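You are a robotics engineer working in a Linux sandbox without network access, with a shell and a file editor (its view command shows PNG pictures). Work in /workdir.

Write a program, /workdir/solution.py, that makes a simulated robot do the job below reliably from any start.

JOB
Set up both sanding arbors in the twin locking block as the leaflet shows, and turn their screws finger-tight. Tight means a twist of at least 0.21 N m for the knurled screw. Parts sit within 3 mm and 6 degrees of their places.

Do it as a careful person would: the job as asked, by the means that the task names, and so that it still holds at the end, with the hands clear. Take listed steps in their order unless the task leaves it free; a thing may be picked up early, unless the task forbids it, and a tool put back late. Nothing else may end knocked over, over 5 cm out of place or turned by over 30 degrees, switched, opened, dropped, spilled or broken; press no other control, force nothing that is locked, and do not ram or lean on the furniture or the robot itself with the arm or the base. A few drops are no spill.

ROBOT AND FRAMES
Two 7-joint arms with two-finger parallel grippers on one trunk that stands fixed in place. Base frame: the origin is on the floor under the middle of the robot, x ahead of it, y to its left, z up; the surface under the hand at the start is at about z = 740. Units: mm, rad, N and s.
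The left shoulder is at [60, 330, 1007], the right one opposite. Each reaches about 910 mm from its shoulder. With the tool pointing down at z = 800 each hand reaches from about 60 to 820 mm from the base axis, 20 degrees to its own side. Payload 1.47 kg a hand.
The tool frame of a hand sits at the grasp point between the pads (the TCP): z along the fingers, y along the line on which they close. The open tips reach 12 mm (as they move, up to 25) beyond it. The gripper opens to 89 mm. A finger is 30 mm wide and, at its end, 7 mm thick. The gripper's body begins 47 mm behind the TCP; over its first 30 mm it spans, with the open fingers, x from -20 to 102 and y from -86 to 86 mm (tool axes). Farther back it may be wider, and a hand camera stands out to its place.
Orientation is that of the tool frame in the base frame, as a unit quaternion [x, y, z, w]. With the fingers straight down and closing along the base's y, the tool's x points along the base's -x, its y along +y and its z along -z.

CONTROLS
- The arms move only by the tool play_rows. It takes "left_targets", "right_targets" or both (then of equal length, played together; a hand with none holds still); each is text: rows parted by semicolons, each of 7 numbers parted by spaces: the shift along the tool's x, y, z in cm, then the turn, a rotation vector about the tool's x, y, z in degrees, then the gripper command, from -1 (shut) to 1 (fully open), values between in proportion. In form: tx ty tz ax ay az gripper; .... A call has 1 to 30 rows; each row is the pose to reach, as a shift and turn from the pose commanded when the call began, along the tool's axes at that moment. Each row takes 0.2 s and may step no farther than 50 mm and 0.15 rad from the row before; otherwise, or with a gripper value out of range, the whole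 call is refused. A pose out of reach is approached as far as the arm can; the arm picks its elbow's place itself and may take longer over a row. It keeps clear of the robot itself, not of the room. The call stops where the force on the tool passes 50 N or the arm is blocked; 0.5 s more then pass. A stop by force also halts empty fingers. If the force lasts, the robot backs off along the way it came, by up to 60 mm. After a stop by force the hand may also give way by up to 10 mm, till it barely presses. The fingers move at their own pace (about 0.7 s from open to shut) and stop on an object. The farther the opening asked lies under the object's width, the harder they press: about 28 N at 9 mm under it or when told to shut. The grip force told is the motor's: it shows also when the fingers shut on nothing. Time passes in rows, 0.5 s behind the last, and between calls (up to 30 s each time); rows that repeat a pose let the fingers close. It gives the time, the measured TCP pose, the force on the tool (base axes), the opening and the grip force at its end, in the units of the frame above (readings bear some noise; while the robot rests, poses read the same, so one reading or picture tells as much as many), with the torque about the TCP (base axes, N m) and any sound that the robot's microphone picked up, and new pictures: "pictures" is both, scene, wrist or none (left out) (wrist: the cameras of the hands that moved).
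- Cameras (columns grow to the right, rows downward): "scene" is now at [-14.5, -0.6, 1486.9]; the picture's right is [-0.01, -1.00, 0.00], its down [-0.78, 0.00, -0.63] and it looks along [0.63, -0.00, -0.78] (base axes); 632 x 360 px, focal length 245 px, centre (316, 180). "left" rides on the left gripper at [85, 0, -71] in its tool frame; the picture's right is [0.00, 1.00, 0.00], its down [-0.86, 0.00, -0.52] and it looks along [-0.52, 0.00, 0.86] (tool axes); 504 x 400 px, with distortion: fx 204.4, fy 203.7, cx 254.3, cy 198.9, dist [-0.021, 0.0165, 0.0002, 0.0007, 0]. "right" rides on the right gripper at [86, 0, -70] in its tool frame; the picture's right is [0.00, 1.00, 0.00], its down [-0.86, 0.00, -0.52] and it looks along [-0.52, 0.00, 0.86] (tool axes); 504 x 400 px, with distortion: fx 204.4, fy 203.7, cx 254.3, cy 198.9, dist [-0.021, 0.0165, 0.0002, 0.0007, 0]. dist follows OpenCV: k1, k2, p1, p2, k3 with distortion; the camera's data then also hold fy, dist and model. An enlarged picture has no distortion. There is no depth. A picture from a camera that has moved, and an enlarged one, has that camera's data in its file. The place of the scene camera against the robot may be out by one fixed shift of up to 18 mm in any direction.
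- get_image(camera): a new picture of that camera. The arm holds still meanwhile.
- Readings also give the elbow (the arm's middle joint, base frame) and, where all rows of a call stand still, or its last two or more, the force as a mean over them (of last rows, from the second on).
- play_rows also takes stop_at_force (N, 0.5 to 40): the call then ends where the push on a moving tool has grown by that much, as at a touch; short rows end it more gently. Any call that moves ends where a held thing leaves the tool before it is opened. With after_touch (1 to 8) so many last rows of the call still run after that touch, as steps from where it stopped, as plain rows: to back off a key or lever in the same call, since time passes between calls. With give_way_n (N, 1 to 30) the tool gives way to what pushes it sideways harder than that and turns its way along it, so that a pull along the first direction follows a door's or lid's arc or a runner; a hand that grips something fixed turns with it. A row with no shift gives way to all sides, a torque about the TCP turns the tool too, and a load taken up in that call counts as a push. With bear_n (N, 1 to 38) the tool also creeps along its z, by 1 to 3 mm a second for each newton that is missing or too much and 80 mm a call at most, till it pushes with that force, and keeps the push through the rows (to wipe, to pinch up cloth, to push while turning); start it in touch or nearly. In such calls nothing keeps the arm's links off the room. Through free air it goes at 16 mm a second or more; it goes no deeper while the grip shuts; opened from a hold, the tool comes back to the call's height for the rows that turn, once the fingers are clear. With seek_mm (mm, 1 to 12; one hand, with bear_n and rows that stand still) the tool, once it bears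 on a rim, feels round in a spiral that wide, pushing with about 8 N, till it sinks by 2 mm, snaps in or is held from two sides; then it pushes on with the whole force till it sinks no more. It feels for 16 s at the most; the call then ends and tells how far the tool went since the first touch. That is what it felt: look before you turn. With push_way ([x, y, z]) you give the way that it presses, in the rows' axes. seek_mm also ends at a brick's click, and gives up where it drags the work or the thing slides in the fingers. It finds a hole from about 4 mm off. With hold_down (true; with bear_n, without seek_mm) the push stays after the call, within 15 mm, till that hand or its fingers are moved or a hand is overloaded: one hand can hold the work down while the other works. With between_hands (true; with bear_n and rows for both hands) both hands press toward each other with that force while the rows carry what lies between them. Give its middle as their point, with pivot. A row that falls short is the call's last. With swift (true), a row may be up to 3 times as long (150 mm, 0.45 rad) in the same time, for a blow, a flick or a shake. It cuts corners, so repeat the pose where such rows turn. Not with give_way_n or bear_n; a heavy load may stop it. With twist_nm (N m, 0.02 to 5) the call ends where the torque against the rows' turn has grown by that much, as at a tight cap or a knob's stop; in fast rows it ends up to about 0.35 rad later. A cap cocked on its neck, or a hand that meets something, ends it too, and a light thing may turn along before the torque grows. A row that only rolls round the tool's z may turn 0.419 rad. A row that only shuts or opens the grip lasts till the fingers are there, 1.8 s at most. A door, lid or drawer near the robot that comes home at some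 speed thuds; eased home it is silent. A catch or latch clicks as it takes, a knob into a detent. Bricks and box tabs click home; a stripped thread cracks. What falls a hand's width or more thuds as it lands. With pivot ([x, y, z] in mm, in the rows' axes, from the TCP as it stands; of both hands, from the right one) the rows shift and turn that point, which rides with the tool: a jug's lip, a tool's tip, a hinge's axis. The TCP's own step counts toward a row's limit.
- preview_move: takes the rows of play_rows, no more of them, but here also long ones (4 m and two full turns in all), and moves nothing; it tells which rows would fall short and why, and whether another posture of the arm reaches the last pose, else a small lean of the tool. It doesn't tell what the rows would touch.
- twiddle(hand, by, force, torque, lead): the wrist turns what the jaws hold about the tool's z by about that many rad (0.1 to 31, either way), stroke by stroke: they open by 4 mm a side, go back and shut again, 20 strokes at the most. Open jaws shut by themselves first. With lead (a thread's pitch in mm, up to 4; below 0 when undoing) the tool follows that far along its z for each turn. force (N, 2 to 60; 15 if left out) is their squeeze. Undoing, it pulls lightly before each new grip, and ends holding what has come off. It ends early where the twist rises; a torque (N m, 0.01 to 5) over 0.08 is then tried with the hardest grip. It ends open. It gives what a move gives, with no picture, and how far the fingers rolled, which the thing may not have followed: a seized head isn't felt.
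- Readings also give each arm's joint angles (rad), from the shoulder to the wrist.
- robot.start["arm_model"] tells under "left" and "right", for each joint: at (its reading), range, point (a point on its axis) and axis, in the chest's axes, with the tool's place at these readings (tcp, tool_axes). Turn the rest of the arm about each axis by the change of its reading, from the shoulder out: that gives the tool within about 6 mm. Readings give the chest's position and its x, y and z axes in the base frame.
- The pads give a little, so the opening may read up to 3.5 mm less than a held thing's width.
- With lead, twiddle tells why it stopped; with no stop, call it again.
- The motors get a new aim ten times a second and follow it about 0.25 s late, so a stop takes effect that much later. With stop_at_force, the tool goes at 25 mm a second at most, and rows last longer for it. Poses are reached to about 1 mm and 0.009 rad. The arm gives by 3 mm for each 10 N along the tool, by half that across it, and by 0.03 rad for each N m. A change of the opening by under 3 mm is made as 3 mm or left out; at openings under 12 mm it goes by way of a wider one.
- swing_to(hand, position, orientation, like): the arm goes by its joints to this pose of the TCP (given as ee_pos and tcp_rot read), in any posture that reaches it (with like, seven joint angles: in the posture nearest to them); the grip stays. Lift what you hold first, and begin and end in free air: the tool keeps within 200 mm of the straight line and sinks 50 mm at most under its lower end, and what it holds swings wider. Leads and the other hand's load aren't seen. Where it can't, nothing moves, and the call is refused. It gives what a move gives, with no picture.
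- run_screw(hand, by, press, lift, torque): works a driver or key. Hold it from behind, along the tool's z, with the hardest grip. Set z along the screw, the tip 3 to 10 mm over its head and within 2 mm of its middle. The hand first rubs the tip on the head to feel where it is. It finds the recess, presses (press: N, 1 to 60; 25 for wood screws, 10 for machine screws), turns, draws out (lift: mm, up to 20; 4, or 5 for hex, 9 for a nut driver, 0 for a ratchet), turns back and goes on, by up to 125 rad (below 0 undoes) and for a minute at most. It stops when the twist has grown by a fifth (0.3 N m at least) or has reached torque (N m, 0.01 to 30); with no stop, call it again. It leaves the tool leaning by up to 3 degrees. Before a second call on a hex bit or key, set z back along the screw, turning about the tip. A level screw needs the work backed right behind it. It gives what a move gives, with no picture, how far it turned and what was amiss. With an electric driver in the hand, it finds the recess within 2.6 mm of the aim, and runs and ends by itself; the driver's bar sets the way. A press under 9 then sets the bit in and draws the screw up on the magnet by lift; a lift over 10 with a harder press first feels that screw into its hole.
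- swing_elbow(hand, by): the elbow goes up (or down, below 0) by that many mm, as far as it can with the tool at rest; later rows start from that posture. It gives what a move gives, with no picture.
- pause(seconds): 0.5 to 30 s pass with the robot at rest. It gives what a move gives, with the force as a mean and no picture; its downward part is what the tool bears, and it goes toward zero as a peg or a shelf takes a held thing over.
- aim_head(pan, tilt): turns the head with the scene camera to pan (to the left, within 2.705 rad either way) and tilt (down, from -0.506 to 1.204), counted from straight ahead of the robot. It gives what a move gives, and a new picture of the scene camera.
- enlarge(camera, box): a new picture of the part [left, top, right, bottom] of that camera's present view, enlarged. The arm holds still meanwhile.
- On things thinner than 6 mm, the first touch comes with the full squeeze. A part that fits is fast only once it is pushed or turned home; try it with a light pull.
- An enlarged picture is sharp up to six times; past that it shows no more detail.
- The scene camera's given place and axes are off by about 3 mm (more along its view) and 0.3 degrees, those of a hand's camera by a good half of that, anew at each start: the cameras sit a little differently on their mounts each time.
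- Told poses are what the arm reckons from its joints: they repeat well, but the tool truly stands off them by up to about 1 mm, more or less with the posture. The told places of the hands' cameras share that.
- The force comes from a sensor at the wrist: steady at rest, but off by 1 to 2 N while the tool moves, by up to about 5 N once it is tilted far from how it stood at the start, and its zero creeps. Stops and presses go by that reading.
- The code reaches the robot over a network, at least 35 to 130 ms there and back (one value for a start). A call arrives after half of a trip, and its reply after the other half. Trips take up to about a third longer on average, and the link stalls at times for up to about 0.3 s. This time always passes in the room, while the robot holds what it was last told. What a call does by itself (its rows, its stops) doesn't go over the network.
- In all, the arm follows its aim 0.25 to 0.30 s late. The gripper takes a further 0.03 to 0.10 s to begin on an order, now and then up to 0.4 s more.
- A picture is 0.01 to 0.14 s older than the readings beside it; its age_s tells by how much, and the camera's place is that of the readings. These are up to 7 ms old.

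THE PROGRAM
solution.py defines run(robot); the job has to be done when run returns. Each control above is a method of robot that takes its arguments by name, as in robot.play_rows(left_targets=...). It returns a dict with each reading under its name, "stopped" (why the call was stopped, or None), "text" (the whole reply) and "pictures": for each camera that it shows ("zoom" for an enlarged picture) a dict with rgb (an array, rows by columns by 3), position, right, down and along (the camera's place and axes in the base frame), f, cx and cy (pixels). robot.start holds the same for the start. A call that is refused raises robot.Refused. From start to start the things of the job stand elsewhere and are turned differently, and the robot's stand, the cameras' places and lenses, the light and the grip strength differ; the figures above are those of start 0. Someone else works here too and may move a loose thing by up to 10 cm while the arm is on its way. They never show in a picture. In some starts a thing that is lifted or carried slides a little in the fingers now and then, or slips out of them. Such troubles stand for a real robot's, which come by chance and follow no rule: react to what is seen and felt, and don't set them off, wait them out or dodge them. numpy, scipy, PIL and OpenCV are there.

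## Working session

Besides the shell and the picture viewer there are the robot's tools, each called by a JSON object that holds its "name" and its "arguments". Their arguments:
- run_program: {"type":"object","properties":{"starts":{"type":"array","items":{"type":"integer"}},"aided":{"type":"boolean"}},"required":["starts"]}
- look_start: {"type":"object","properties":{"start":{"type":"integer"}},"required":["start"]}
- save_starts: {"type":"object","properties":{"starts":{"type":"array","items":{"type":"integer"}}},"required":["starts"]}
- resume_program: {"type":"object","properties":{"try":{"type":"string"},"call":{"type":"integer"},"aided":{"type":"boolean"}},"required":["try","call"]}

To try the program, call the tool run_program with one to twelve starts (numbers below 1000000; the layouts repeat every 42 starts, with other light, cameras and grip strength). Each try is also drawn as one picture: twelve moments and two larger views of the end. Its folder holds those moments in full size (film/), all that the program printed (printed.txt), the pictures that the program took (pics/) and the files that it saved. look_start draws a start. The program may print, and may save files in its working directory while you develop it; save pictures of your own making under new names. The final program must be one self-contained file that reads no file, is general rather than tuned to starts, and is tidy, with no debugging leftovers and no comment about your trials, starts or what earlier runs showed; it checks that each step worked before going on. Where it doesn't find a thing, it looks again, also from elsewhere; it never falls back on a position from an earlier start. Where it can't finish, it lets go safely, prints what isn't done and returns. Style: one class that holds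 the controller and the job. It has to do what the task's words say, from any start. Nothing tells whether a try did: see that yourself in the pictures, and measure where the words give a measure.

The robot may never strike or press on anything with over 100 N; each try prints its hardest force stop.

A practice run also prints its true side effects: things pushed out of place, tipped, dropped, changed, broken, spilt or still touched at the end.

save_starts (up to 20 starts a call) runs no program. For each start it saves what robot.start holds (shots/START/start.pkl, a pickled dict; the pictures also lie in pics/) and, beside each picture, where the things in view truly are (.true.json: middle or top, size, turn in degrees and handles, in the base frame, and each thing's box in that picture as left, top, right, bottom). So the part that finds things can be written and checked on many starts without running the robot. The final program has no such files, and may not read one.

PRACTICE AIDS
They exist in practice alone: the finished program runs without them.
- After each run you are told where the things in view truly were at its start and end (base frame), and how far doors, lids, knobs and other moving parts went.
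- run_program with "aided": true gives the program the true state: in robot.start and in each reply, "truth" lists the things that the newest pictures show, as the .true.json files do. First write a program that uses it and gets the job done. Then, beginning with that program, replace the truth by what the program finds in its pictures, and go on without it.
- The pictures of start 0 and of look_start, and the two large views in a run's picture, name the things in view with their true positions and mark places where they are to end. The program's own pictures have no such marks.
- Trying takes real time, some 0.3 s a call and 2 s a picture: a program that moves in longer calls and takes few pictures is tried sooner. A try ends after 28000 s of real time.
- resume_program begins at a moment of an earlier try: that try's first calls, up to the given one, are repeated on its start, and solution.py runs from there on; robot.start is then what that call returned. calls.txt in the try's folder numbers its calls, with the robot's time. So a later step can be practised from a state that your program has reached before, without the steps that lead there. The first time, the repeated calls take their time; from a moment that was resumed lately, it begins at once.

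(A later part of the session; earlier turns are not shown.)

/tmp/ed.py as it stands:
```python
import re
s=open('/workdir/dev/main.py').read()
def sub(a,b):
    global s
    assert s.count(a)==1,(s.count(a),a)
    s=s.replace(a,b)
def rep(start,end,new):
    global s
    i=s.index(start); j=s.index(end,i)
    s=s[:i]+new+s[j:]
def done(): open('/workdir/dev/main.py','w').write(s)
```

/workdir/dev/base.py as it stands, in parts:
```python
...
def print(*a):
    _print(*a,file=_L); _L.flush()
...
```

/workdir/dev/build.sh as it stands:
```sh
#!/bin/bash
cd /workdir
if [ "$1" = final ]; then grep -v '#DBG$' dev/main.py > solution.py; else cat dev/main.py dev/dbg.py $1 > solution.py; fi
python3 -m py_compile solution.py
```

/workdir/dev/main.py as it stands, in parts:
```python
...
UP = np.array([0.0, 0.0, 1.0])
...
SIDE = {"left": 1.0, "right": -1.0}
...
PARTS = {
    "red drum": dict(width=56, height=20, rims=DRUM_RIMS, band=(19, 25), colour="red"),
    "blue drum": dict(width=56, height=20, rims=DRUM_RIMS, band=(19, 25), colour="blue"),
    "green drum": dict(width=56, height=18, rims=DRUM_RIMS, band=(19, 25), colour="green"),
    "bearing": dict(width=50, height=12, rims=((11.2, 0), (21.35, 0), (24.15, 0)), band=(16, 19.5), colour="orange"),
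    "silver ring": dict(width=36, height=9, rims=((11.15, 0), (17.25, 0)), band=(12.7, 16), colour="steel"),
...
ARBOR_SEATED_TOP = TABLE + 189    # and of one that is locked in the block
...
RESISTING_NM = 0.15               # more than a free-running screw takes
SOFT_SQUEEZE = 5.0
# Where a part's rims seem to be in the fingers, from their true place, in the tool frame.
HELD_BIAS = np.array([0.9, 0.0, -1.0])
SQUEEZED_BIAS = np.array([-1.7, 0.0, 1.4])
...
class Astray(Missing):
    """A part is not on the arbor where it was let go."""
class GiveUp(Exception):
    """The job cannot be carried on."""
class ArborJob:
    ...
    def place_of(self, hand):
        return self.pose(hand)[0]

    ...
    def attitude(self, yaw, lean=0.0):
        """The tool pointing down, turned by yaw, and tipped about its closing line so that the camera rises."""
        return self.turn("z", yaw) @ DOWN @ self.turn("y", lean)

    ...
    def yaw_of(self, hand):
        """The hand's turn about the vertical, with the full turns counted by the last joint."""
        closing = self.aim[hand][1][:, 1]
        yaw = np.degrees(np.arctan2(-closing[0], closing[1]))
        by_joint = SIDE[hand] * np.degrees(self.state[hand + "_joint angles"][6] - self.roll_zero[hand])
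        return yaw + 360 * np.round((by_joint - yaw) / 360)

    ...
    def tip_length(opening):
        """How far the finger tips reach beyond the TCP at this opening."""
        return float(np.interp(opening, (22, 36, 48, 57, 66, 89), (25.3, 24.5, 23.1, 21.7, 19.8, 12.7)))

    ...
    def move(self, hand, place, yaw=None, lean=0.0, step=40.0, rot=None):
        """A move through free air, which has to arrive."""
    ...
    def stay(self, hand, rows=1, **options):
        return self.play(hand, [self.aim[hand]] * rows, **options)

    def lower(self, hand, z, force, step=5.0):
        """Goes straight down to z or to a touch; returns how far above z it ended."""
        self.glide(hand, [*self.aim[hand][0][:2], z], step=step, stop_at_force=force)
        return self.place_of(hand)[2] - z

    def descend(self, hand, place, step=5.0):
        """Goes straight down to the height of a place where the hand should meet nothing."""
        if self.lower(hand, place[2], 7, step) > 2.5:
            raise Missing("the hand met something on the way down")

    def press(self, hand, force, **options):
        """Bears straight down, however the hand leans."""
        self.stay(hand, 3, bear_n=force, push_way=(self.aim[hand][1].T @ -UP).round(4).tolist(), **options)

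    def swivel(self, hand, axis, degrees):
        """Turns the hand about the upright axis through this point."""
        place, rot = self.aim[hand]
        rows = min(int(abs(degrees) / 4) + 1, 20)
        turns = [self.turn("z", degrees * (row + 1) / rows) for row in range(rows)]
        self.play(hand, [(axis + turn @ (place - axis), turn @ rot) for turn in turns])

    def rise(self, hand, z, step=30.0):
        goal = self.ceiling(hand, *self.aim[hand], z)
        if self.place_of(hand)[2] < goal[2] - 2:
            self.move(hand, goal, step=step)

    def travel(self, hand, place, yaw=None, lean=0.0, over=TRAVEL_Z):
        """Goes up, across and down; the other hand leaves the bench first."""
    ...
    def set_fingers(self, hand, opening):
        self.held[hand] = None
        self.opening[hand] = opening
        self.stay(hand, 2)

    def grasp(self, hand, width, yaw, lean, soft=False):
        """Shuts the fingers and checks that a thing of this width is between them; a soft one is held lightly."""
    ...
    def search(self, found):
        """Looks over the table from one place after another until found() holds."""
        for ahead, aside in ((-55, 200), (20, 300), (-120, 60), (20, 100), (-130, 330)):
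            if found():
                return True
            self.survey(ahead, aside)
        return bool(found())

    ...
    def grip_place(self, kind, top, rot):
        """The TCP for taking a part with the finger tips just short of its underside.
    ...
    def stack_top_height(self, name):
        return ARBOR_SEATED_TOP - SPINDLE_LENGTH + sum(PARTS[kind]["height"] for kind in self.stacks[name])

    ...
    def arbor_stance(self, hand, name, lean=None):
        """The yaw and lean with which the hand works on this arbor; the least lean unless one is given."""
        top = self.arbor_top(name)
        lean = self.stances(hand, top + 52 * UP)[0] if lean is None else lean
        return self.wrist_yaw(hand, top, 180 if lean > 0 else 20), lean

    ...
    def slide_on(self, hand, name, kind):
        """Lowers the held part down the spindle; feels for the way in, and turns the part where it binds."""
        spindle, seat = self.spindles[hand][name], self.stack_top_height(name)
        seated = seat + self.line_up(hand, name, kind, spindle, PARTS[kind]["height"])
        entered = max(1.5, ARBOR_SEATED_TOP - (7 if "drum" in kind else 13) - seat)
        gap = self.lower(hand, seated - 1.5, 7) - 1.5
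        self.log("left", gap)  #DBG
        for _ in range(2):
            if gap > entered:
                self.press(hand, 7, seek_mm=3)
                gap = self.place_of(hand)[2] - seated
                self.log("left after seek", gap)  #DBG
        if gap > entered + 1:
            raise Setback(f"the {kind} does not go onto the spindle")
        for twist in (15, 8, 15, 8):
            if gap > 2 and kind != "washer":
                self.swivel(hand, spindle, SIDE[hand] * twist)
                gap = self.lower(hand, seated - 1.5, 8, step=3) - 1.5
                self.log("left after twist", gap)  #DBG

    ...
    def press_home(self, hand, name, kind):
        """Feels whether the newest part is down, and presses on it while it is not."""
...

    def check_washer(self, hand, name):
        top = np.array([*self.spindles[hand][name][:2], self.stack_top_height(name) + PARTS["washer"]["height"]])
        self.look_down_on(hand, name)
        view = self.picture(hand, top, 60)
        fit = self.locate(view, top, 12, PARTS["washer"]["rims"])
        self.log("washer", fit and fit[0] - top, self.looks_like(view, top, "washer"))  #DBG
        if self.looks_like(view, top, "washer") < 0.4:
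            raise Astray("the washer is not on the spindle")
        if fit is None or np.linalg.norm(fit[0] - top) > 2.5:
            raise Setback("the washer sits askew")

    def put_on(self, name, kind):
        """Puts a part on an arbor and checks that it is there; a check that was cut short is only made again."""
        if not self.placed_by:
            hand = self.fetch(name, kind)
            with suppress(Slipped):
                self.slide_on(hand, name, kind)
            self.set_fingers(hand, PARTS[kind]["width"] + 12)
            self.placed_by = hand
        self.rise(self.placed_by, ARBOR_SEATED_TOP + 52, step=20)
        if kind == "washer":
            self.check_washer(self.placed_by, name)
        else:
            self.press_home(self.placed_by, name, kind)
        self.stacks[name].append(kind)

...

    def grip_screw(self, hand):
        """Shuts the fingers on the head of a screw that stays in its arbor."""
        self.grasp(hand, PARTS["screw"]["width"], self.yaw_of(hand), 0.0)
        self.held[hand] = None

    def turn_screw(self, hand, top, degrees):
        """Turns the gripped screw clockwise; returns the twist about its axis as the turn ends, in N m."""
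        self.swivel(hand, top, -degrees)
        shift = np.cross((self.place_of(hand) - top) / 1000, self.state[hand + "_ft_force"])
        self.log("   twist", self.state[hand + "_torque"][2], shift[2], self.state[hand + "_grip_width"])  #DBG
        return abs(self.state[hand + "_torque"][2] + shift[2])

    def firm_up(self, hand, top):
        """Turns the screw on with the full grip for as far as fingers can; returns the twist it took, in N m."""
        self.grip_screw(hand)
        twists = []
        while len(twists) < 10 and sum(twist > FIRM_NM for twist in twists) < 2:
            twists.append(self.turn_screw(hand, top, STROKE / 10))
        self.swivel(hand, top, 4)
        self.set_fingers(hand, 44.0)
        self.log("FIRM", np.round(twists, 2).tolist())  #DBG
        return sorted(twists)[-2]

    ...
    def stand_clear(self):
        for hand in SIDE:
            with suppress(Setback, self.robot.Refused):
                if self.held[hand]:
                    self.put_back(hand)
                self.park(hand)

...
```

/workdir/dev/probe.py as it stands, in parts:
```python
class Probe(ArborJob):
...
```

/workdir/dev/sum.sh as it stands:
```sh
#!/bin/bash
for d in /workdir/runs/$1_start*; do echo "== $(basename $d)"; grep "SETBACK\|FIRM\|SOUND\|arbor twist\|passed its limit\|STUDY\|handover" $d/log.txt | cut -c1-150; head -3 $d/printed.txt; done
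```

```bash
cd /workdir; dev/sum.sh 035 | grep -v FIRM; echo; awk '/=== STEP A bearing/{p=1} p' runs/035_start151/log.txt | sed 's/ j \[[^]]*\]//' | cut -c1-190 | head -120
```

```text
== 035_start126
[300] SETBACK Setback('the silver ring is no longer there')
[313] SETBACK Missing('the silver ring is no longer there')
== 035_start127
[211] SOUND heard: thud
[225] SETBACK Astray('the black ring is not on the spindle')
== 035_start128
[219] SETBACK Astray('the black ring is not on the spindle')
[258] SOUND heard: thud
[271] SETBACK Astray('the black ring is not on the spindle')
== 035_start129
[507] SETBACK Astray('the silver ring is not on the spindle')
== 035_start130
[271] SETBACK Astray('the bearing is not on the spindle')
[421] SOUND heard: thud
[430] SETBACK Astray('the blue drum is not on the spindle')
== 035_start131
[353] SETBACK Missing('the blue drum is no longer there')
== 035_start132
[458] SETBACK Missing('the red drum is no longer there')
== 035_start133
== 035_start134
[341] SETBACK Missing('the blue drum is no longer there')
== 035_start135
== 035_start142
[294] SETBACK Astray('the bearing is not on the spindle')
[407] SETBACK Astray('the silver ring is not on the spindle')
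[463] SETBACK Astray('the silver ring is not on the spindle')
[548] SOUND heard: thud
[563] SETBACK Astray('the blue drum is not on the spindle')
[650] SOUND heard: thud
[664] SETBACK Astray('the silver ring is not on the spindle')
== 035_start151
Stopped: the bearing is stuck on arbor A. Not done: bearing on A, silver ring on B, blue drum on B, silver ring on A, red drum on A, silver ring on B, green drum on B, washer on A, washer on B, screw on A, screw on B

[234] === STEP A bearing
[236]   . r [692.8, -52.1, 1009.9] yaw -156 F [-0.2, 0.1, 0.5] Tz -0.02 w 27.2 0.0   
[241]   . r [359.8, -400.1, 1079.8] yaw -33 F [0.0, -0.2, -0.3] Tz -0.01 w 27.2 0.1   
[246]   . l [698.5, -50.7, 1009.9] yaw 149 F [0.4, 0.2, 0.3] Tz -0.04 w 66.4 0.1   
[246]   . l [699.0, -51.4, 983.7] yaw 149 F [-0.4, 0.0, 1.3] Tz -0.02 w 66.4 0.1   
[247]   . l [698.6, -50.3, 980.8] yaw 149 F [0.3, 0.1, 0.3] Tz -0.03 w 66.4 0.1   
[247]   . pic 30 left
[247] locate [698.04 -50.94 929.  ] -> (array([697.6 , -50.93, 929.  ]), array([-0.,  0.,  1.]), 1.0) [0.86]
[247] spindle left A [697.6  -50.93 929.  ]
[249]   . l [698.4, -50.5, 1009.2] yaw 149 F [0.5, 0.1, 0.4] Tz -0.04 w 66.4 0.2   
[249] DETOUR [ 614.73   -0.46 1009.72]
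[252]   . l [614.3, -1.2, 1009.7] yaw 149 F [0.3, 0.1, 0.2] Tz -0.04 w 88.4 0.0   
[257]   . l [614.8, -1.1, 1009.9] yaw -2 F [0.3, 0.1, 0.2] Tz 0.0 w 88.4 0.1   
[259]   . l [652.9, 86.1, 1010.3] yaw -2 F [0.4, 0.4, 0.3] Tz 0.01 w 88.4 0.1   
[260]   . l [652.9, 86.1, 1010.3] yaw -2 F [0.3, 0.4, 0.3] Tz 0.0 w 88.4 0.1   
[260]   . pic 31 left
[260] stock [('bearing', [654.0, 85.0], 0.99), ('washer', [610.0, -62.0], 0.99), ('washer', [584.0, 18.0], 0.98)]
[260] plan bearing left (-5.288437359590147, 47.598214937758726, -24.0, 64)
[264]   . l [652.7, 83.4, 989.5] yaw 48 F [0.4, 0.1, 0.4] Tz 0.01 w 63.6 0.0   
[266]   . l [652.3, 84.0, 868.1] yaw 47 F [0.7, 0.1, 0.5] Tz 0.03 w 63.6 0.1   
[269]   . l [652.6, 83.7, 815.8] yaw 47 F [0.4, 0.2, 0.3] Tz 0.02 w 63.6 0.1 {'stop_at_force': 7}  
[269]   . pic 32 left
[269] locate [653.8   85.17 752.  ] -> (array([653.03,  84.12, 752.  ]), array([-0., -0.,  1.]), 0.7904540714290407) [0.92, 0.26]
[270]   . l [651.5, 83.1, 814.0] yaw 48 F [0.4, 0.3, 0.3] Tz 0.01 w 63.6 0.1   
[273]   . l [651.4, 82.9, 768.0] yaw 48 F [0.3, 0.2, 0.3] Tz 0.01 w 63.6 0.0 {'stop_at_force': 7}  
[275]   . l [651.5, 82.6, 768.3] yaw 48 F [0.3, 0.1, 0.2] Tz 0.0 w 50.0 28.1   
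[275] grasp 50 50.0 28.1
[276]   . l [651.5, 82.6, 768.3] yaw 48 F [0.1, 0.2, 0.3] Tz 0.01 w 50.0 27.8   
[276]   . pic 33 left
[276] locate [651.86  82.6  752.43] -> (array([652.68,  83.32, 752.4 ]), array([-0., -0.,  1.]), 0.8723368276324537) [0.85, 0.66, 0.55]
[276] held bearing expected [ 5.56  0.   14.77] seen [ 4.58 -0.13 15.23] tilt -0.01 0.87
[279]   . l [651.8, 82.5, 995.5] yaw 48 F [0.3, 0.3, -0.8] Tz 0.0 w 50.0 27.8   
[282]   . l [697.3, -51.5, 994.3] yaw -11 F [0.4, 0.3, -1.0] Tz -0.04 w 50.0 27.9   
[283]   . l [697.8, -51.2, 981.3] yaw -11 F [0.4, 0.4, -0.3] Tz -0.05 w 50.0 27.5   
[284]   . l [698.1, -51.1, 980.4] yaw -11 F [0.5, 0.4, -0.8] Tz -0.04 w 50.0 28.1   
[284]   . pic 34 left
[284] locate [699.86 -51.7  964.78] -> (array([700.04, -51.71, 964.68]), array([-0.,  0.,  1.]), 0.9294616627610393) [0.91, 0.66, 0.55]
[284] held bearing expected [ 4.58 -0.13 15.23] seen [ 4.46 -0.1  15.39] tilt -0.16 0.93
[284] moved in hand [-0.12  0.03  0.16] -0.15
[285]   . l [695.7, -50.6, 965.2] yaw -11 F [0.5, 0.4, -0.7] Tz -0.04 w 50.0 28.2   
[287]   . l [696.1, -50.3, 954.3] yaw -11 F [0.1, 0.6, -0.4] Tz -0.03 w 50.0 27.3 {'stop_at_force': 7} stopped in row 7 (left hand): the force on the tool changed by as much as was asked; th
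[287]   . newkey stopped in row 7 (left hand) the force on the tool changed by as much as was asked; the commanded pose now li
[287] left 41.5
[304]   . l [695.1, -50.0, 908.5] yaw -11 F [-0.3, -0.3, 1.0] Tz -0.04 w 50.0 27.3 {'bear_n': 7, 'push_way': [0.4089, 0.0046, 0.9126], 'seek_mm': 3} stopped in row 3 (left hand): it sank and
[304]   . newkey the left tool went since the first touch [-0.4, 0.3, -5.3]
[304]   . newkey stopped in row 3 (left hand) it sank and bears again, or is held from two sides; the commanded pose is now th
[304] left after seek -4.3
[305]   . l [695.1, -50.1, 908.5] yaw -11 F [0.5, 0.3, 0.3] Tz -0.03 w 62.0 0.1   
[307]   . l [695.2, -50.4, 980.7] yaw -11 F [0.6, 0.2, 0.2] Tz -0.03 w 62.0 0.0   
[308]   . l [695.5, -50.0, 1010.3] yaw -11 F [0.5, 0.2, 0.5] Tz -0.03 w 27.2 0.1   
[308] DETOUR [ 628.79  -10.33 1010.11]
[310]   . l [629.1, -9.3, 1010.4] yaw -11 F [0.3, 0.5, 0.4] Tz -0.04 w 27.2 0.0   
[316]   . l [629.1, -11.0, 1009.7] yaw 149 F [0.5, 0.5, 0.5] Tz -0.05 w 27.2 0.1   
[318]   . l [689.0, -46.0, 1009.9] yaw 149 F [0.4, 0.4, 0.6] Tz -0.05 w 27.2 0.0   
[320]   . l [688.5, -46.1, 984.2] yaw 149 F [0.3, 0.4, 0.6] Tz -0.03 w 27.2 0.1   
[320]   . l [688.6, -46.0, 984.2] yaw 149 F [0.2, 0.4, 0.6] Tz -0.03 w 27.2 0.1   
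[324]   . l [688.5, -46.4, 932.0] yaw 149 F [0.0, 0.6, 1.2] Tz -0.04 w 27.2 0.1 {'stop_at_force': 5} stopped in row 16 (left hand): the force on the tool changed by as much as was asked; the
[324]   . newkey stopped in row 16 (left hand) the force on the tool changed by as much as was asked; the commanded pose now li
[324] touch bearing 6.55 [0.0, 0.6, 1.2]
[325]   . l [689.2, -47.0, 931.7] yaw 149 F [-3.9, 3.1, 10.0] Tz -0.04 w 27.2 0.2 {'bear_n': 12, 'push_way': [-0.4052, 0.003, 0.9142]}  
[327]   . l [689.2, -46.6, 971.7] yaw 149 F [0.3, 0.4, 0.4] Tz -0.04 w 27.2 0.0   
[328]   . l [687.9, -46.3, 980.6] yaw 149 F [0.3, 0.6, 0.1] Tz -0.04 w 27.2 0.0   
[329]   . l [689.5, -45.1, 984.1] yaw 149 F [0.6, 0.4, 0.4] Tz -0.05 w 27.2 0.1   
[330]   . l [689.4, -45.1, 983.8] yaw 149 F [0.5, 0.5, 0.4] Tz -0.05 w 27.2 0.1   
[333]   . l [689.1, -45.5, 931.8] yaw 149 F [0.7, 0.5, 1.2] Tz -0.05 w 27.2 0.0 {'stop_at_force': 5} stopped in row 15 (left hand): the force on the tool changed by as much as was asked; the
[333]   . newkey stopped in row 15 (left hand) the force on the tool changed by as much as was asked; the commanded pose now li
[333] pressed 12 6.35
[334]   . l [688.9, -45.9, 929.7] yaw 149 F [-6.2, 5.0, 16.4] Tz -0.06 w 27.6 1.3 {'bear_n': 24, 'push_way': [-0.4105, -0.0037, 0.9118]}  
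[336]   . l [688.8, -45.7, 964.9] yaw 149 F [0.3, 0.4, 0.6] Tz -0.04 w 27.2 0.1   
[337]   . l [689.6, -46.1, 980.6] yaw 149 F [0.6, 0.4, 0.0] Tz -0.05 w 27.2 0.0   
[338]   . l [688.4, -46.2, 984.1] yaw 149 F [0.6, 0.3, 0.2] Tz -0.05 w 27.2 0.1   
[339]   . l [688.7, -46.0, 984.3] yaw 149 F [0.7, 0.3, 0.2] Tz -0.05 w 27.2 0.1   
[342]   . l [688.8, -45.2, 929.7] yaw 149 F [0.4, 0.6, 1.3] Tz -0.05 w 27.2 0.0 {'stop_at_force': 5} stopped in row 15 (left hand): the force on the tool changed by as much as was asked; the
[342] pressed 24 4.25
[344]   . l [688.8, -45.1, 929.5] yaw 149 F [-7.6, 5.9, 19.2] Tz -0.06 w 28.0 2.3 {'bear_n': 36, 'push_way': [-0.4052, 0.003, 0.9142]}  
[346]   . l [688.6, -45.2, 963.1] yaw 149 F [0.6, 0.5, 0.3] Tz -0.06 w 27.2 0.0   
[347]   . l [689.2, -45.3, 980.6] yaw 149 F [0.4, 0.5, 0.6] Tz -0.05 w 27.2 0.1   
[347]   . l [689.0, -45.8, 984.4] yaw 149 F [0.7, 0.5, 0.3] Tz -0.06 w 27.2 0.1   
[348]   . l [689.0, -45.7, 984.0] yaw 149 F [0.7, 0.4, 0.3] Tz -0.05 w 27.2 0.0   
[352]   . l [689.0, -46.2, 929.7] yaw 149 F [0.5, 0.5, 1.3] Tz -0.05 w 27.2 0.2 {'stop_at_force': 5} stopped in row 15 (left hand): the force on the tool changed by as much as was asked; the
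[352] pressed 36 4.25
[353]   . l [689.2, -46.2, 929.5] yaw 149 F [-7.7, 5.8, 18.9] Tz -0.04 w 28.0 1.1 {'bear_n': 36, 'push_way': [-0.4077, 0.0017, 0.9131]}  
[355]   . l [689.5, -46.0, 963.4] yaw 149 F [0.5, 0.5, 0.3] Tz -0.05 w 27.2 0.1   
[356]   . l [688.3, -46.8, 980.1] yaw 149 F [0.3, 0.2, 0.3] Tz -0.02 w 27.2 0.2   
[356]   . l [688.3, -45.8, 983.9] yaw 149 F [0.4, 0.4, 0.4] Tz -0.04 w 27.2 0.0   
[357]   . l [688.3, -45.9, 983.5] yaw 149 F [0.5, 0.5, 0.2] Tz -0.05 w 27.2 0.1   
[361]   . l [689.2, -45.8, 929.7] yaw 149 F [0.3, 0.7, 1.3] Tz -0.05 w 27.2 0.0 {'stop_at_force': 5} stopped in row 16 (left hand): the force on the tool changed by as much as was asked; the
[361] pressed 36 4.25
[363]   . l [688.3, -45.3, 980.9] yaw 149 F [0.7, 0.4, 0.4] Tz -0.06 w 27.2 0.0   
[364]   . l [687.8, -46.0, 1006.8] yaw 149 F [0.5, 0.3, -0.3] Tz -0.04 w 27.2 0.0   
[364]   . l [690.2, -45.2, 1013.3] yaw 149 F [0.7, 0.3, 0.4] Tz -0.04 w 27.2 0.0   
[365]   . l [689.2, -45.2, 1010.1] yaw 149 F [0.6, 0.7, 0.4] Tz -0.06 w 27.2 0.0   
[370]   . l [358.5, 399.3, 1077.7] yaw 33 F [0.8, 0.3, 0.2] Tz 0.02 w 27.2 0.0   
```

```bash
cd /workdir && cat > /tmp/ls2.py <<'EOF'
import re,glob,collections
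T=collections.defaultdict(list)
for f in sorted(glob.glob('runs/0[23][0-9]_*/log.txt')):
    n=int(f[5:8])
    if n<23 or n in (26,27,33): continue
    L=open(f).read().split('\n'); seq=[]; lean=None
    for l in L:
        m=re.search(r'=== STEP (\w) (.*)',l)
        if m: step=m.groups(); seq=[]
        m=re.search(r'plan (.*) (left|right) \(([-\d.e]+), ([-\d.e]+), ([-\d.]+), (\d+)',l)
        if m and 'carry' not in l: lean=float(m[5])
        m=re.search(r'\] left( after \w+)? ([-\d.]+)$',l)
        if m: seq.append(((m[1] or '')[7:8],round(float(m[2]),1)))
        m=re.search(r'\] touch (.*) ([-\d.]+) \[',l)
        if m and seq: T[m[1]].append((f[5:-8],lean,seq,float(m[2])))
for k,v in T.items():
    print(k,len(v),'seeks',sum(any(a=='s' for a,_ in r[2]) for r in v),'twists',sum(any(a=='t' for a,_ in r[2]) for r in v))
    for r in v:
        if r[2][-1][1]<-1.2 or r[2][-1][1]>2 or r[3]>1.8 or (k=='bearing' and len(r[2])>1): print('   ',r[0],r[1],' '.join(a+str(b) for a,b in r[2]),'->',r[3])
EOF
python3 /tmp/ls2.py
```

```text
black ring 92 seeks 4 twists 0
    031_start71 -12.0 56.6 s-1.3 -> 0.69
bearing 92 seeks 3 twists 36
    023_start13 0.0 23.1 t1.0 -> 2.09
    023_start17 0.0 22.8 t0.5 -> -0.01
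    023_start18 0.0 22.6 t0.3 -> 0.39
    023_start3 0.0 22.7 t0.8 -> 0.49
    023_start4 0.0 22.9 t0.5 -> 0.69
    024_start44 0.0 22.4 t0.2 -> -0.11
    024_start46 0.0 22.4 t0.6 -> 0.69
    024_start48 0.0 24.8 t0.9 -> 1.19
    024_start52 0.0 24.5 t0.5 -> 0.39
    024_start53 0.0 23.5 t1.2 -> 1.59
    028_start54 0.0 24.1 t0.9 -> 1.29
    028_start55 0.0 20.6 t0.3 -> 1.19
    028_start56 0.0 23.0 t0.4 -> 0.89
    028_start58 0.0 22.9 t0.4 -> 0.09
    028_start59 0.0 23.1 t0.5 -> 0.29
    028_start86 0.0 21.6 t0.6 -> 0.69
    028_start97 0.0 23.0 t0.7 -> 0.49
    029_start22 0.0 22.4 t0.4 -> 0.39
    029_start27 0.0 23.1 t0.9 -> 0.59
    031_start109 -24.0 24.3 t0.6 -> 0.95
    031_start68 0.0 0.7 -> 1.89
    031_start69 0.0 22.2 t23.4 t1.1 -> -0.71
    031_start70 0.0 23.9 t0.5 -> 0.49
    032_start87 0.0 41.8 s-0.6 -> 0.59
    032_start90 0.0 24.5 t0.6 -> 0.69
    032_start91 0.0 34.2 t0.4 -> 0.09
    032_start94 0.0 22.0 t1.0 -> 0.89
    032_start95 0.0 22.9 t0.5 -> 0.39
    032_start96 0.0 23.1 t0.2 -> 0.29
    034_start100 0.0 22.1 t0.9 -> 0.29
    034_start101 0.0 22.9 t0.5 -> 0.69
    034_start106 0.0 23.4 t0.5 -> 0.79
    034_start107 0.0 22.4 t0.6 -> 1.09
    034_start111 0.0 23.4 t0.3 -> 0.29
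    034_start112 0.0 23.4 t0.7 -> 0.69
    035_start128 0.0 22.0 t0.5 -> -0.01
    035_start129 0.0 22.0 t0.6 -> 0.79
    035_start130 0.0 41.4 s-0.1 -> 1.19
    035_start142 0.0 22.7 t0.8 -> 1.39
    035_start151 -24.0 41.5 s-4.3 -> 6.55
silver ring 273 seeks 5 twists 3
    023_start13 0.0 0.7 -> 2.19
    031_start68 0.0 0.5 -> 1.89
    032_start90 0.0 23.7 s23.6 s23.4 t23.4 t23.5 t23.4 t23.1 -> 26.39
blue drum 91 seeks 20 twists 12
    032_start88 0.0 43.2 t41.9 t41.1 t41.5 t41.2 -> 0.69
    032_start96 0.0 43.2 t42.0 t42.0 t41.8 t40.8 -> 0.49
red drum 91 seeks 32 twists 11
    030_start25 12.0 19.0 s14.7 t13.5 t12.1 t11.8 t9.6 -> 0.61
    035_start142 0.0 20.1 s14.6 t13.6 t12.5 t11.2 t11.0 -> 0.09
green drum 91 seeks 31 twists 19
    031_start66 0.0 18.0 s12.1 t10.4 t10.0 t6.2 t2.4 -> 0.49
    032_start90 0.0 25.5 s22.4 s13.5 t12.7 t11.4 t9.8 t8.0 -> 24.99
    032_start95 0.0 0.5 -> 1.89
    034_start90 0.0 12.9 t12.8 t12.0 t11.3 t10.0 -> 0.59
```

```bash
cd /workdir && grep -n "" runs/035_start151/calls.txt | sed -n 165,190p | cut -c1-170
```

```text
165:165 273.9 s play_rows
166:166 275.6 s play_rows
167:167 276.4 s play_rows
168:168 276.5 s enlarge
169:169 279.8 s play_rows
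170:170 282.6 s play_rows
171:171 283.4 s play_rows
172:172 284.2 s play_rows
173:173 284.3 s enlarge
174:174 285.2 s play_rows
175:175 287.1 s play_rows
176:176 304.4 s play_rows
177:177 305.6 s play_rows
178:178 307.6 s play_rows
179:179 308.9 s play_rows
180:180 310.1 s play_rows
181:181 316.7 s play_rows
182:182 318.5 s play_rows
183:183 320.1 s play_rows
184:184 320.9 s play_rows
185:185 324.6 s play_rows
186:186 325.8 s play_rows
187:187 327.6 s play_rows
188:188 328.4 s play_rows
189:189 329.2 s play_rows
190:190 330.0 s play_rows
```

```bash
cd /workdir && cp dev/main.py dev/main_v9.py && cat > /tmp/e3.py <<'EOF'
exec(open('/tmp/ed.py').read())
rep('''        for twist in (15, 8, 15, 8):
            if gap > 2 and kind != "washer":''','''    def check_washer''','''        if kind != "washer":
            self.work_down(hand, spindle, seated)

    def work_down(self, hand, spindle, seated):
        """Turns the gripped part and lowers it, by turns, until the hand is down at the height seated."""
        for twist in (15, 8, 15, 8):
            if self.place_of(hand)[2] > seated + 2:
                self.swivel(hand, spindle, SIDE[hand] * twist)
                self.lower(hand, seated - 1.5, 8, step=3)
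                self.log("left after twist", self.place_of(hand)[2] - seated)  #DBG

    def free_part(self, hand, name, kind, gap):
        """Takes hold of a part that is stuck so far above its place, and works it down."""
        spindle, part = self.spindles[hand][name], PARTS[kind]
        yaw, lean = self.arbor_stance(hand, name)
        top = np.array([*spindle[:2], self.stack_top_height(name) + part["height"] + gap])
        grip = self.grip_place(kind, top, self.attitude(yaw, lean))
        self.rise(hand, ARBOR_SEATED_TOP + 52, step=20)
        self.set_fingers(hand, part["width"] + 12)
        self.move(hand, grip + 20 * UP, yaw, lean, step=10)
        self.descend(hand, grip)
        self.grip_in_place(hand, kind)
        self.work_down(hand, spindle, grip[2] - gap)
        self.set_fingers(hand, part["width"] + 12)

    def grip_in_place(self, hand, kind):
        """Shuts the fingers on a part that stays on its arbor."""
        self.grasp(hand, PARTS[kind]["width"], self.yaw_of(hand), 0.0, soft="drum" in kind)
        self.held[hand] = None

    def feel_part(self, hand, name, kind):
        """Sets the finger tips on the newest part, either side of the spindle; returns how far it stands proud."""
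        top = self.stack_top_height(name) + PARTS[kind]["height"]
        yaw, lean = self.arbor_stance(hand, name)
        rot, tip = self.attitude(yaw, lean), self.tip_length(27.0)
        tips = np.array([*(tip * rot[:2, 2]), tip * rot[2, 2] - 15 * abs(rot[2, 0])])
        self.rise(hand, ARBOR_SEATED_TOP + 52, step=20)
        self.opening[hand] = 27.0
        self.travel(hand, self.spindles[hand][name] + 26 * UP - tips, yaw, lean)
        self.stay(hand)
        return self.lower(hand, top - tips[2] - 5, 5) - 5

    def bring_home(self, hand, name, kind):
        """Feels whether the newest part is down; while it is not, turns it and presses on it."""
        gap = self.feel_part(hand, name, kind)
        self.log("touch", kind, gap, self.state[hand + "_ft_force"])  #DBG
        for force in (12, 24, 36):
            if gap > SEATED_WITHIN:
                self.free_part(hand, name, kind, gap)
                gap = self.feel_part(hand, name, kind)
                self.log("FREED", gap)  #DBG
            if gap > SEATED_WITHIN:
                self.press(hand, force)
                gap = self.feel_part(hand, name, kind)
                self.log("pressed", force, gap)  #DBG
        self.rise(hand, ARBOR_SEATED_TOP + 52, step=20)
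        if gap < -3.5:
            raise Astray(f"the {kind} is not on the spindle")
        if gap > SEATED_WITHIN:
            raise GiveUp(f"the {kind} is stuck on arbor {name}")

''')
sub('''        self.rise(self.placed_by, ARBOR_SEATED_TOP + 52, step=20)
        if kind == "washer":''','''        self.rise(self.placed_by, ARBOR_SEATED_TOP + 52, step=20)
        if kind == "washer":''')
sub("self.press_home(self.placed_by","self.bring_home(self.placed_by")
rep('''    def grip_screw(self, hand):''','''    def turn_screw''','')
s=s.replace("self.grip_screw(hand)",'self.grip_in_place(hand, "screw")')
sub('''SOFT_SQUEEZE = 5.0
''','''SOFT_SQUEEZE = 5.0
SEATED_WITHIN = 2.4               # how far above its place the finger tips may feel a part that is down
''')
done()
EOF
python3 /tmp/e3.py; grep -n "calib \|spindle left A\|spindle right A" runs/035_start151/log.txt | cut -c1-140; grep -A1 "measure\|828" runs/035_start151/log.txt | grep locate | cut -c1-120
```

```text
73:[47] calib left [ 0.71 -0.38 -1.94] [ 0.06 -0.14  0.01] [662.22 178.08 920.91] [ 0.2 -0.6  0.9 -0.9  0.2 -0.4  0.1  0.7  0.6  0.5 -0.2 -0
186:[175] calib right [ 1.62  0.73 -0.8 ] [-0.07  0.01 -0.02] [ 697.76 -182.25  928.95] [ 0.1 -0.2  0.4 -0.1  1.3 -0.2 -0.9 -1.7  0.5  0.3  
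192:[179] spindle right A [697.46 -50.49 929.  ]
245:[247] spindle left A [697.6  -50.93 929.  ]
[53] locate [699.64 -51.97 828.  ] -> (array([698.04, -50.94, 828.  ]), array([ 0., -0.,  1.]), 0.8854166666666666) [0.9
[58] locate [ 700.36 -184.09  828.  ] -> (array([ 697.93, -182.71,  828.  ]), array([ 0., -0.,  1.]), 0.8854166666666666
```

```bash
cd /workdir && cat > /tmp/p.py <<'EOF'
def run(robot):
    j = Probe(robot, {'left': 62.0, 'right': 27.0},
              {'left': np.array([0.71, -0.38, -1.94, 0.06, -0.14, 0.01]), 'right': np.array([1.62, 0.73, -0.8, -0.07, 0.01, -0.02])},
              {'A': np.array([698.04, -50.94, 828]), 'B': np.array([697.93, -182.71, 828])})
    j.spindles['left']['A'] = np.array([697.6, -50.93, 929.])
    j.stacks['A'] = ['black ring']
    try:
        j.bring_home('left', 'A', 'bearing')
    except Exception as e:
        print(repr(e))
    j.stand_clear()
EOF
cat dev/probe.py /tmp/p.py > /tmp/pp.py; dev/build.sh /tmp/pp.py
```

```text
(no output)
```

{"name": "resume_program", "arguments": {"try": "035_start151", "call": 178}}

```text
start 151: the program ran to its end; ended at 362 s after 29 calls; force stops 0; side effects: none; picture: runs/036_start151/film.png
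truly, at the start (base frame, mm): long arbor middle [662.0, 178.0, 835.0], turned -83.0 degrees; black distance ring middle [599.0, -185.0, 747.0], turned 103.0 degrees; guide bearing middle [653.0, 85.0, 746.0], turned 75.0 degrees; silver distance ring middle [602.0, -291.0, 744.0], turned 93.0 degrees; red sanding drum middle [538.0, -416.0, 750.0], turned 89.0 degrees; cup washer middle [584.0, 18.0, 745.0], turned 92.0 degrees; long arbor middle [752.0, 189.0, 835.0], turned -58.0 degrees; silver distance ring middle [547.0, -81.0, 744.0], turned 87.0 degrees; blue sanding drum middle [533.0, -258.0, 750.0], turned 98.0 degrees; silver distance ring middle [533.0, -157.0, 744.0], turned 96.0 degrees; green polishing drum middle [676.0, -366.0, 749.0], turned 78.0 degrees; cup washer middle [610.0, -62.0, 745.0], turned 101.0 degrees; knurled screw middle [757.0, -304.0, 764.0], turned 94.0 degrees; knurled screw middle [761.0, -364.0, 764.0], turned 94.0 degrees; arbor stand middle [707.0, 184.0, 780.0], turned -83.0 degrees; scrap tray middle [618.0, 373.0, 755.0], turned -90.0 degrees
truly, at the end (base frame, mm): long arbor middle [698.0, -183.0, 843.0], turned -90.0 degrees; black distance ring middle [698.0, -51.0, 877.0], turned 115.0 degrees; guide bearing middle [698.0, -51.0, 891.0], turned 38.0 degrees; silver distance ring middle [602.0, -291.0, 744.0], turned 93.0 degrees; red sanding drum middle [538.0, -416.0, 750.0], turned 89.0 degrees; cup washer middle [584.0, 18.0, 745.0], turned 92.0 degrees; long arbor middle [698.0, -51.0, 843.0], turned -85.0 degrees; silver distance ring middle [547.0, -81.0, 744.0], turned 87.0 degrees; blue sanding drum middle [533.0, -258.0, 750.0], turned 98.0 degrees; silver distance ring middle [533.0, -157.0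, 744.0], turned 96.0 degrees; green polishing drum middle [676.0, -366.0, 749.0], turned 78.0 degrees; cup washer middle [610.0, -62.0, 745.0], turned 101.0 degrees; knurled screw middle [757.0, -304.0, 764.0], turned 94.0 degrees; knurled screw middle [761.0, -364.0, 764.0], turned 94.0 degrees; left sprung finger middle [637.0, 520.0, 849.0], turned to -0.0 degrees (shut 0.0, open 16.0); right sprung finger middle [637.0, 570.0, 849.0], turned to -0.0 degrees (shut 0.0, open 16.0)
truly, parts that move: left sprung finger turns from 0 (shut) to 16 (open) degrees: -0 at the start, -0 to -0 on the way, -0 at the end; right sprung finger turns from 0 (shut) to 16 (open) degrees: -0 at the start, -0 to -0 on the way, -0 at the end
```

```bash
cd /workdir && sed 's/ j \[[^]]*\]//' runs/036_start151/log.txt | grep -v newkey | cut -c1-170
```

```text
[309]   . l [694.9, -50.5, 1010.3] yaw -11 F [0.4, 0.3, 0.9] Tz -0.03 w 27.2 0.1   
[309] DETOUR [ 628.68  -10.68 1010.11]
[310]   . l [628.8, -9.3, 1010.6] yaw -11 F [0.7, 0.4, 0.7] Tz -0.04 w 27.2 0.0   
[317]   . l [629.1, -10.9, 1010.3] yaw 149 F [0.1, -0.1, 0.8] Tz -0.01 w 27.2 0.0   
[318]   . l [689.2, -45.6, 1009.2] yaw 149 F [0.3, 0.4, 0.2] Tz -0.04 w 27.2 0.0   
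[319]   . l [689.2, -45.7, 983.9] yaw 149 F [0.2, 0.3, 0.2] Tz -0.04 w 27.2 0.1   
[320]   . l [689.1, -45.9, 984.1] yaw 149 F [0.3, 0.5, 0.6] Tz -0.04 w 27.2 0.0   
[324]   . l [689.4, -45.5, 931.9] yaw 149 F [0.4, 0.5, 0.9] Tz -0.04 w 27.2 0.2 {'stop_at_force': 5} stopped in row 15 (left hand): the force on the tool changed by as mu
[324] touch bearing 6.45 [0.4, 0.5, 0.9]
[325]   . l [688.6, -45.8, 981.5] yaw 149 F [0.3, 0.4, 0.3] Tz -0.04 w 27.2 0.2   
[327]   . l [688.7, -45.8, 981.5] yaw 149 F [0.4, 0.4, 0.2] Tz -0.05 w 62.0 0.1   
[329]   . l [695.8, -49.7, 938.7] yaw 149 F [0.2, 0.4, 0.5] Tz -0.03 w 62.0 0.0   
[331]   . l [695.5, -49.8, 919.0] yaw 149 F [0.4, 0.5, 0.6] Tz -0.04 w 62.0 0.1 {'stop_at_force': 7}  
[332]   . l [695.7, -49.6, 919.1] yaw 149 F [0.5, 0.5, 0.6] Tz -0.03 w 48.8 27.6   
[332] grasp 50 48.8 27.6
[334]   . l [695.2, -50.2, 919.0] yaw 164 F [0.0, 0.7, 0.5] Tz -0.11 w 48.4 27.1   
[336]   . l [695.1, -50.2, 919.0] yaw 164 F [0.4, 0.6, 0.5] Tz -0.05 w 48.4 26.1 {'stop_at_force': 8} stopped in row 6 (left hand): the force on the tool changed by as mu
[336] left after twist 6.28
[337]   . l [695.7, -50.6, 918.5] yaw 172 F [0.6, 0.3, 0.6] Tz -0.03 w 48.4 26.9   
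[339]   . l [695.7, -50.5, 913.5] yaw 172 F [-0.2, 0.9, 3.0] Tz -0.02 w 48.4 27.2 {'stop_at_force': 8}  
[339] left after twist 0.78
[340]   . l [695.4, -50.6, 911.5] yaw 172 F [0.4, 0.2, 0.3] Tz -0.02 w 62.0 0.0   
[342]   . l [695.5, -50.6, 980.1] yaw 172 F [0.6, 0.4, 0.2] Tz -0.03 w 62.0 0.1   
[343]   . l [695.3, -50.5, 1010.0] yaw 172 F [0.4, 0.4, 0.4] Tz -0.03 w 26.8 0.1   
[346]   . l [689.2, -46.1, 1008.4] yaw 149 F [0.6, 0.6, 0.3] Tz -0.05 w 26.8 0.0   
[348]   . l [688.5, -46.1, 984.3] yaw 149 F [0.5, 0.6, 0.5] Tz -0.05 w 26.8 0.0   
[348]   . l [688.4, -46.3, 984.6] yaw 149 F [0.7, 0.4, 0.4] Tz -0.05 w 26.8 0.1   
[352]   . l [689.1, -46.1, 926.0] yaw 149 F [0.6, 0.6, 1.4] Tz -0.05 w 26.8 0.1 {'stop_at_force': 5} stopped in row 16 (left hand): the force on the tool changed by as mu
[352] FREED 0.55
[354]   . l [688.8, -45.5, 980.9] yaw 149 F [0.5, 0.6, 0.2] Tz -0.05 w 26.8 0.0   
[356]   . l [688.8, -45.5, 1007.8] yaw 149 F [0.3, 0.2, 0.4] Tz -0.03 w 26.8 0.1   
[362]   . l [360.0, 400.3, 1080.0] yaw 33 F [0.8, 0.5, 0.4] Tz 0.01 w 26.8 0.1   
```

```bash
cd /workdir; dev/build.sh; cp dev/main.py dev/main_v10.py
```

```text
(no output)
```

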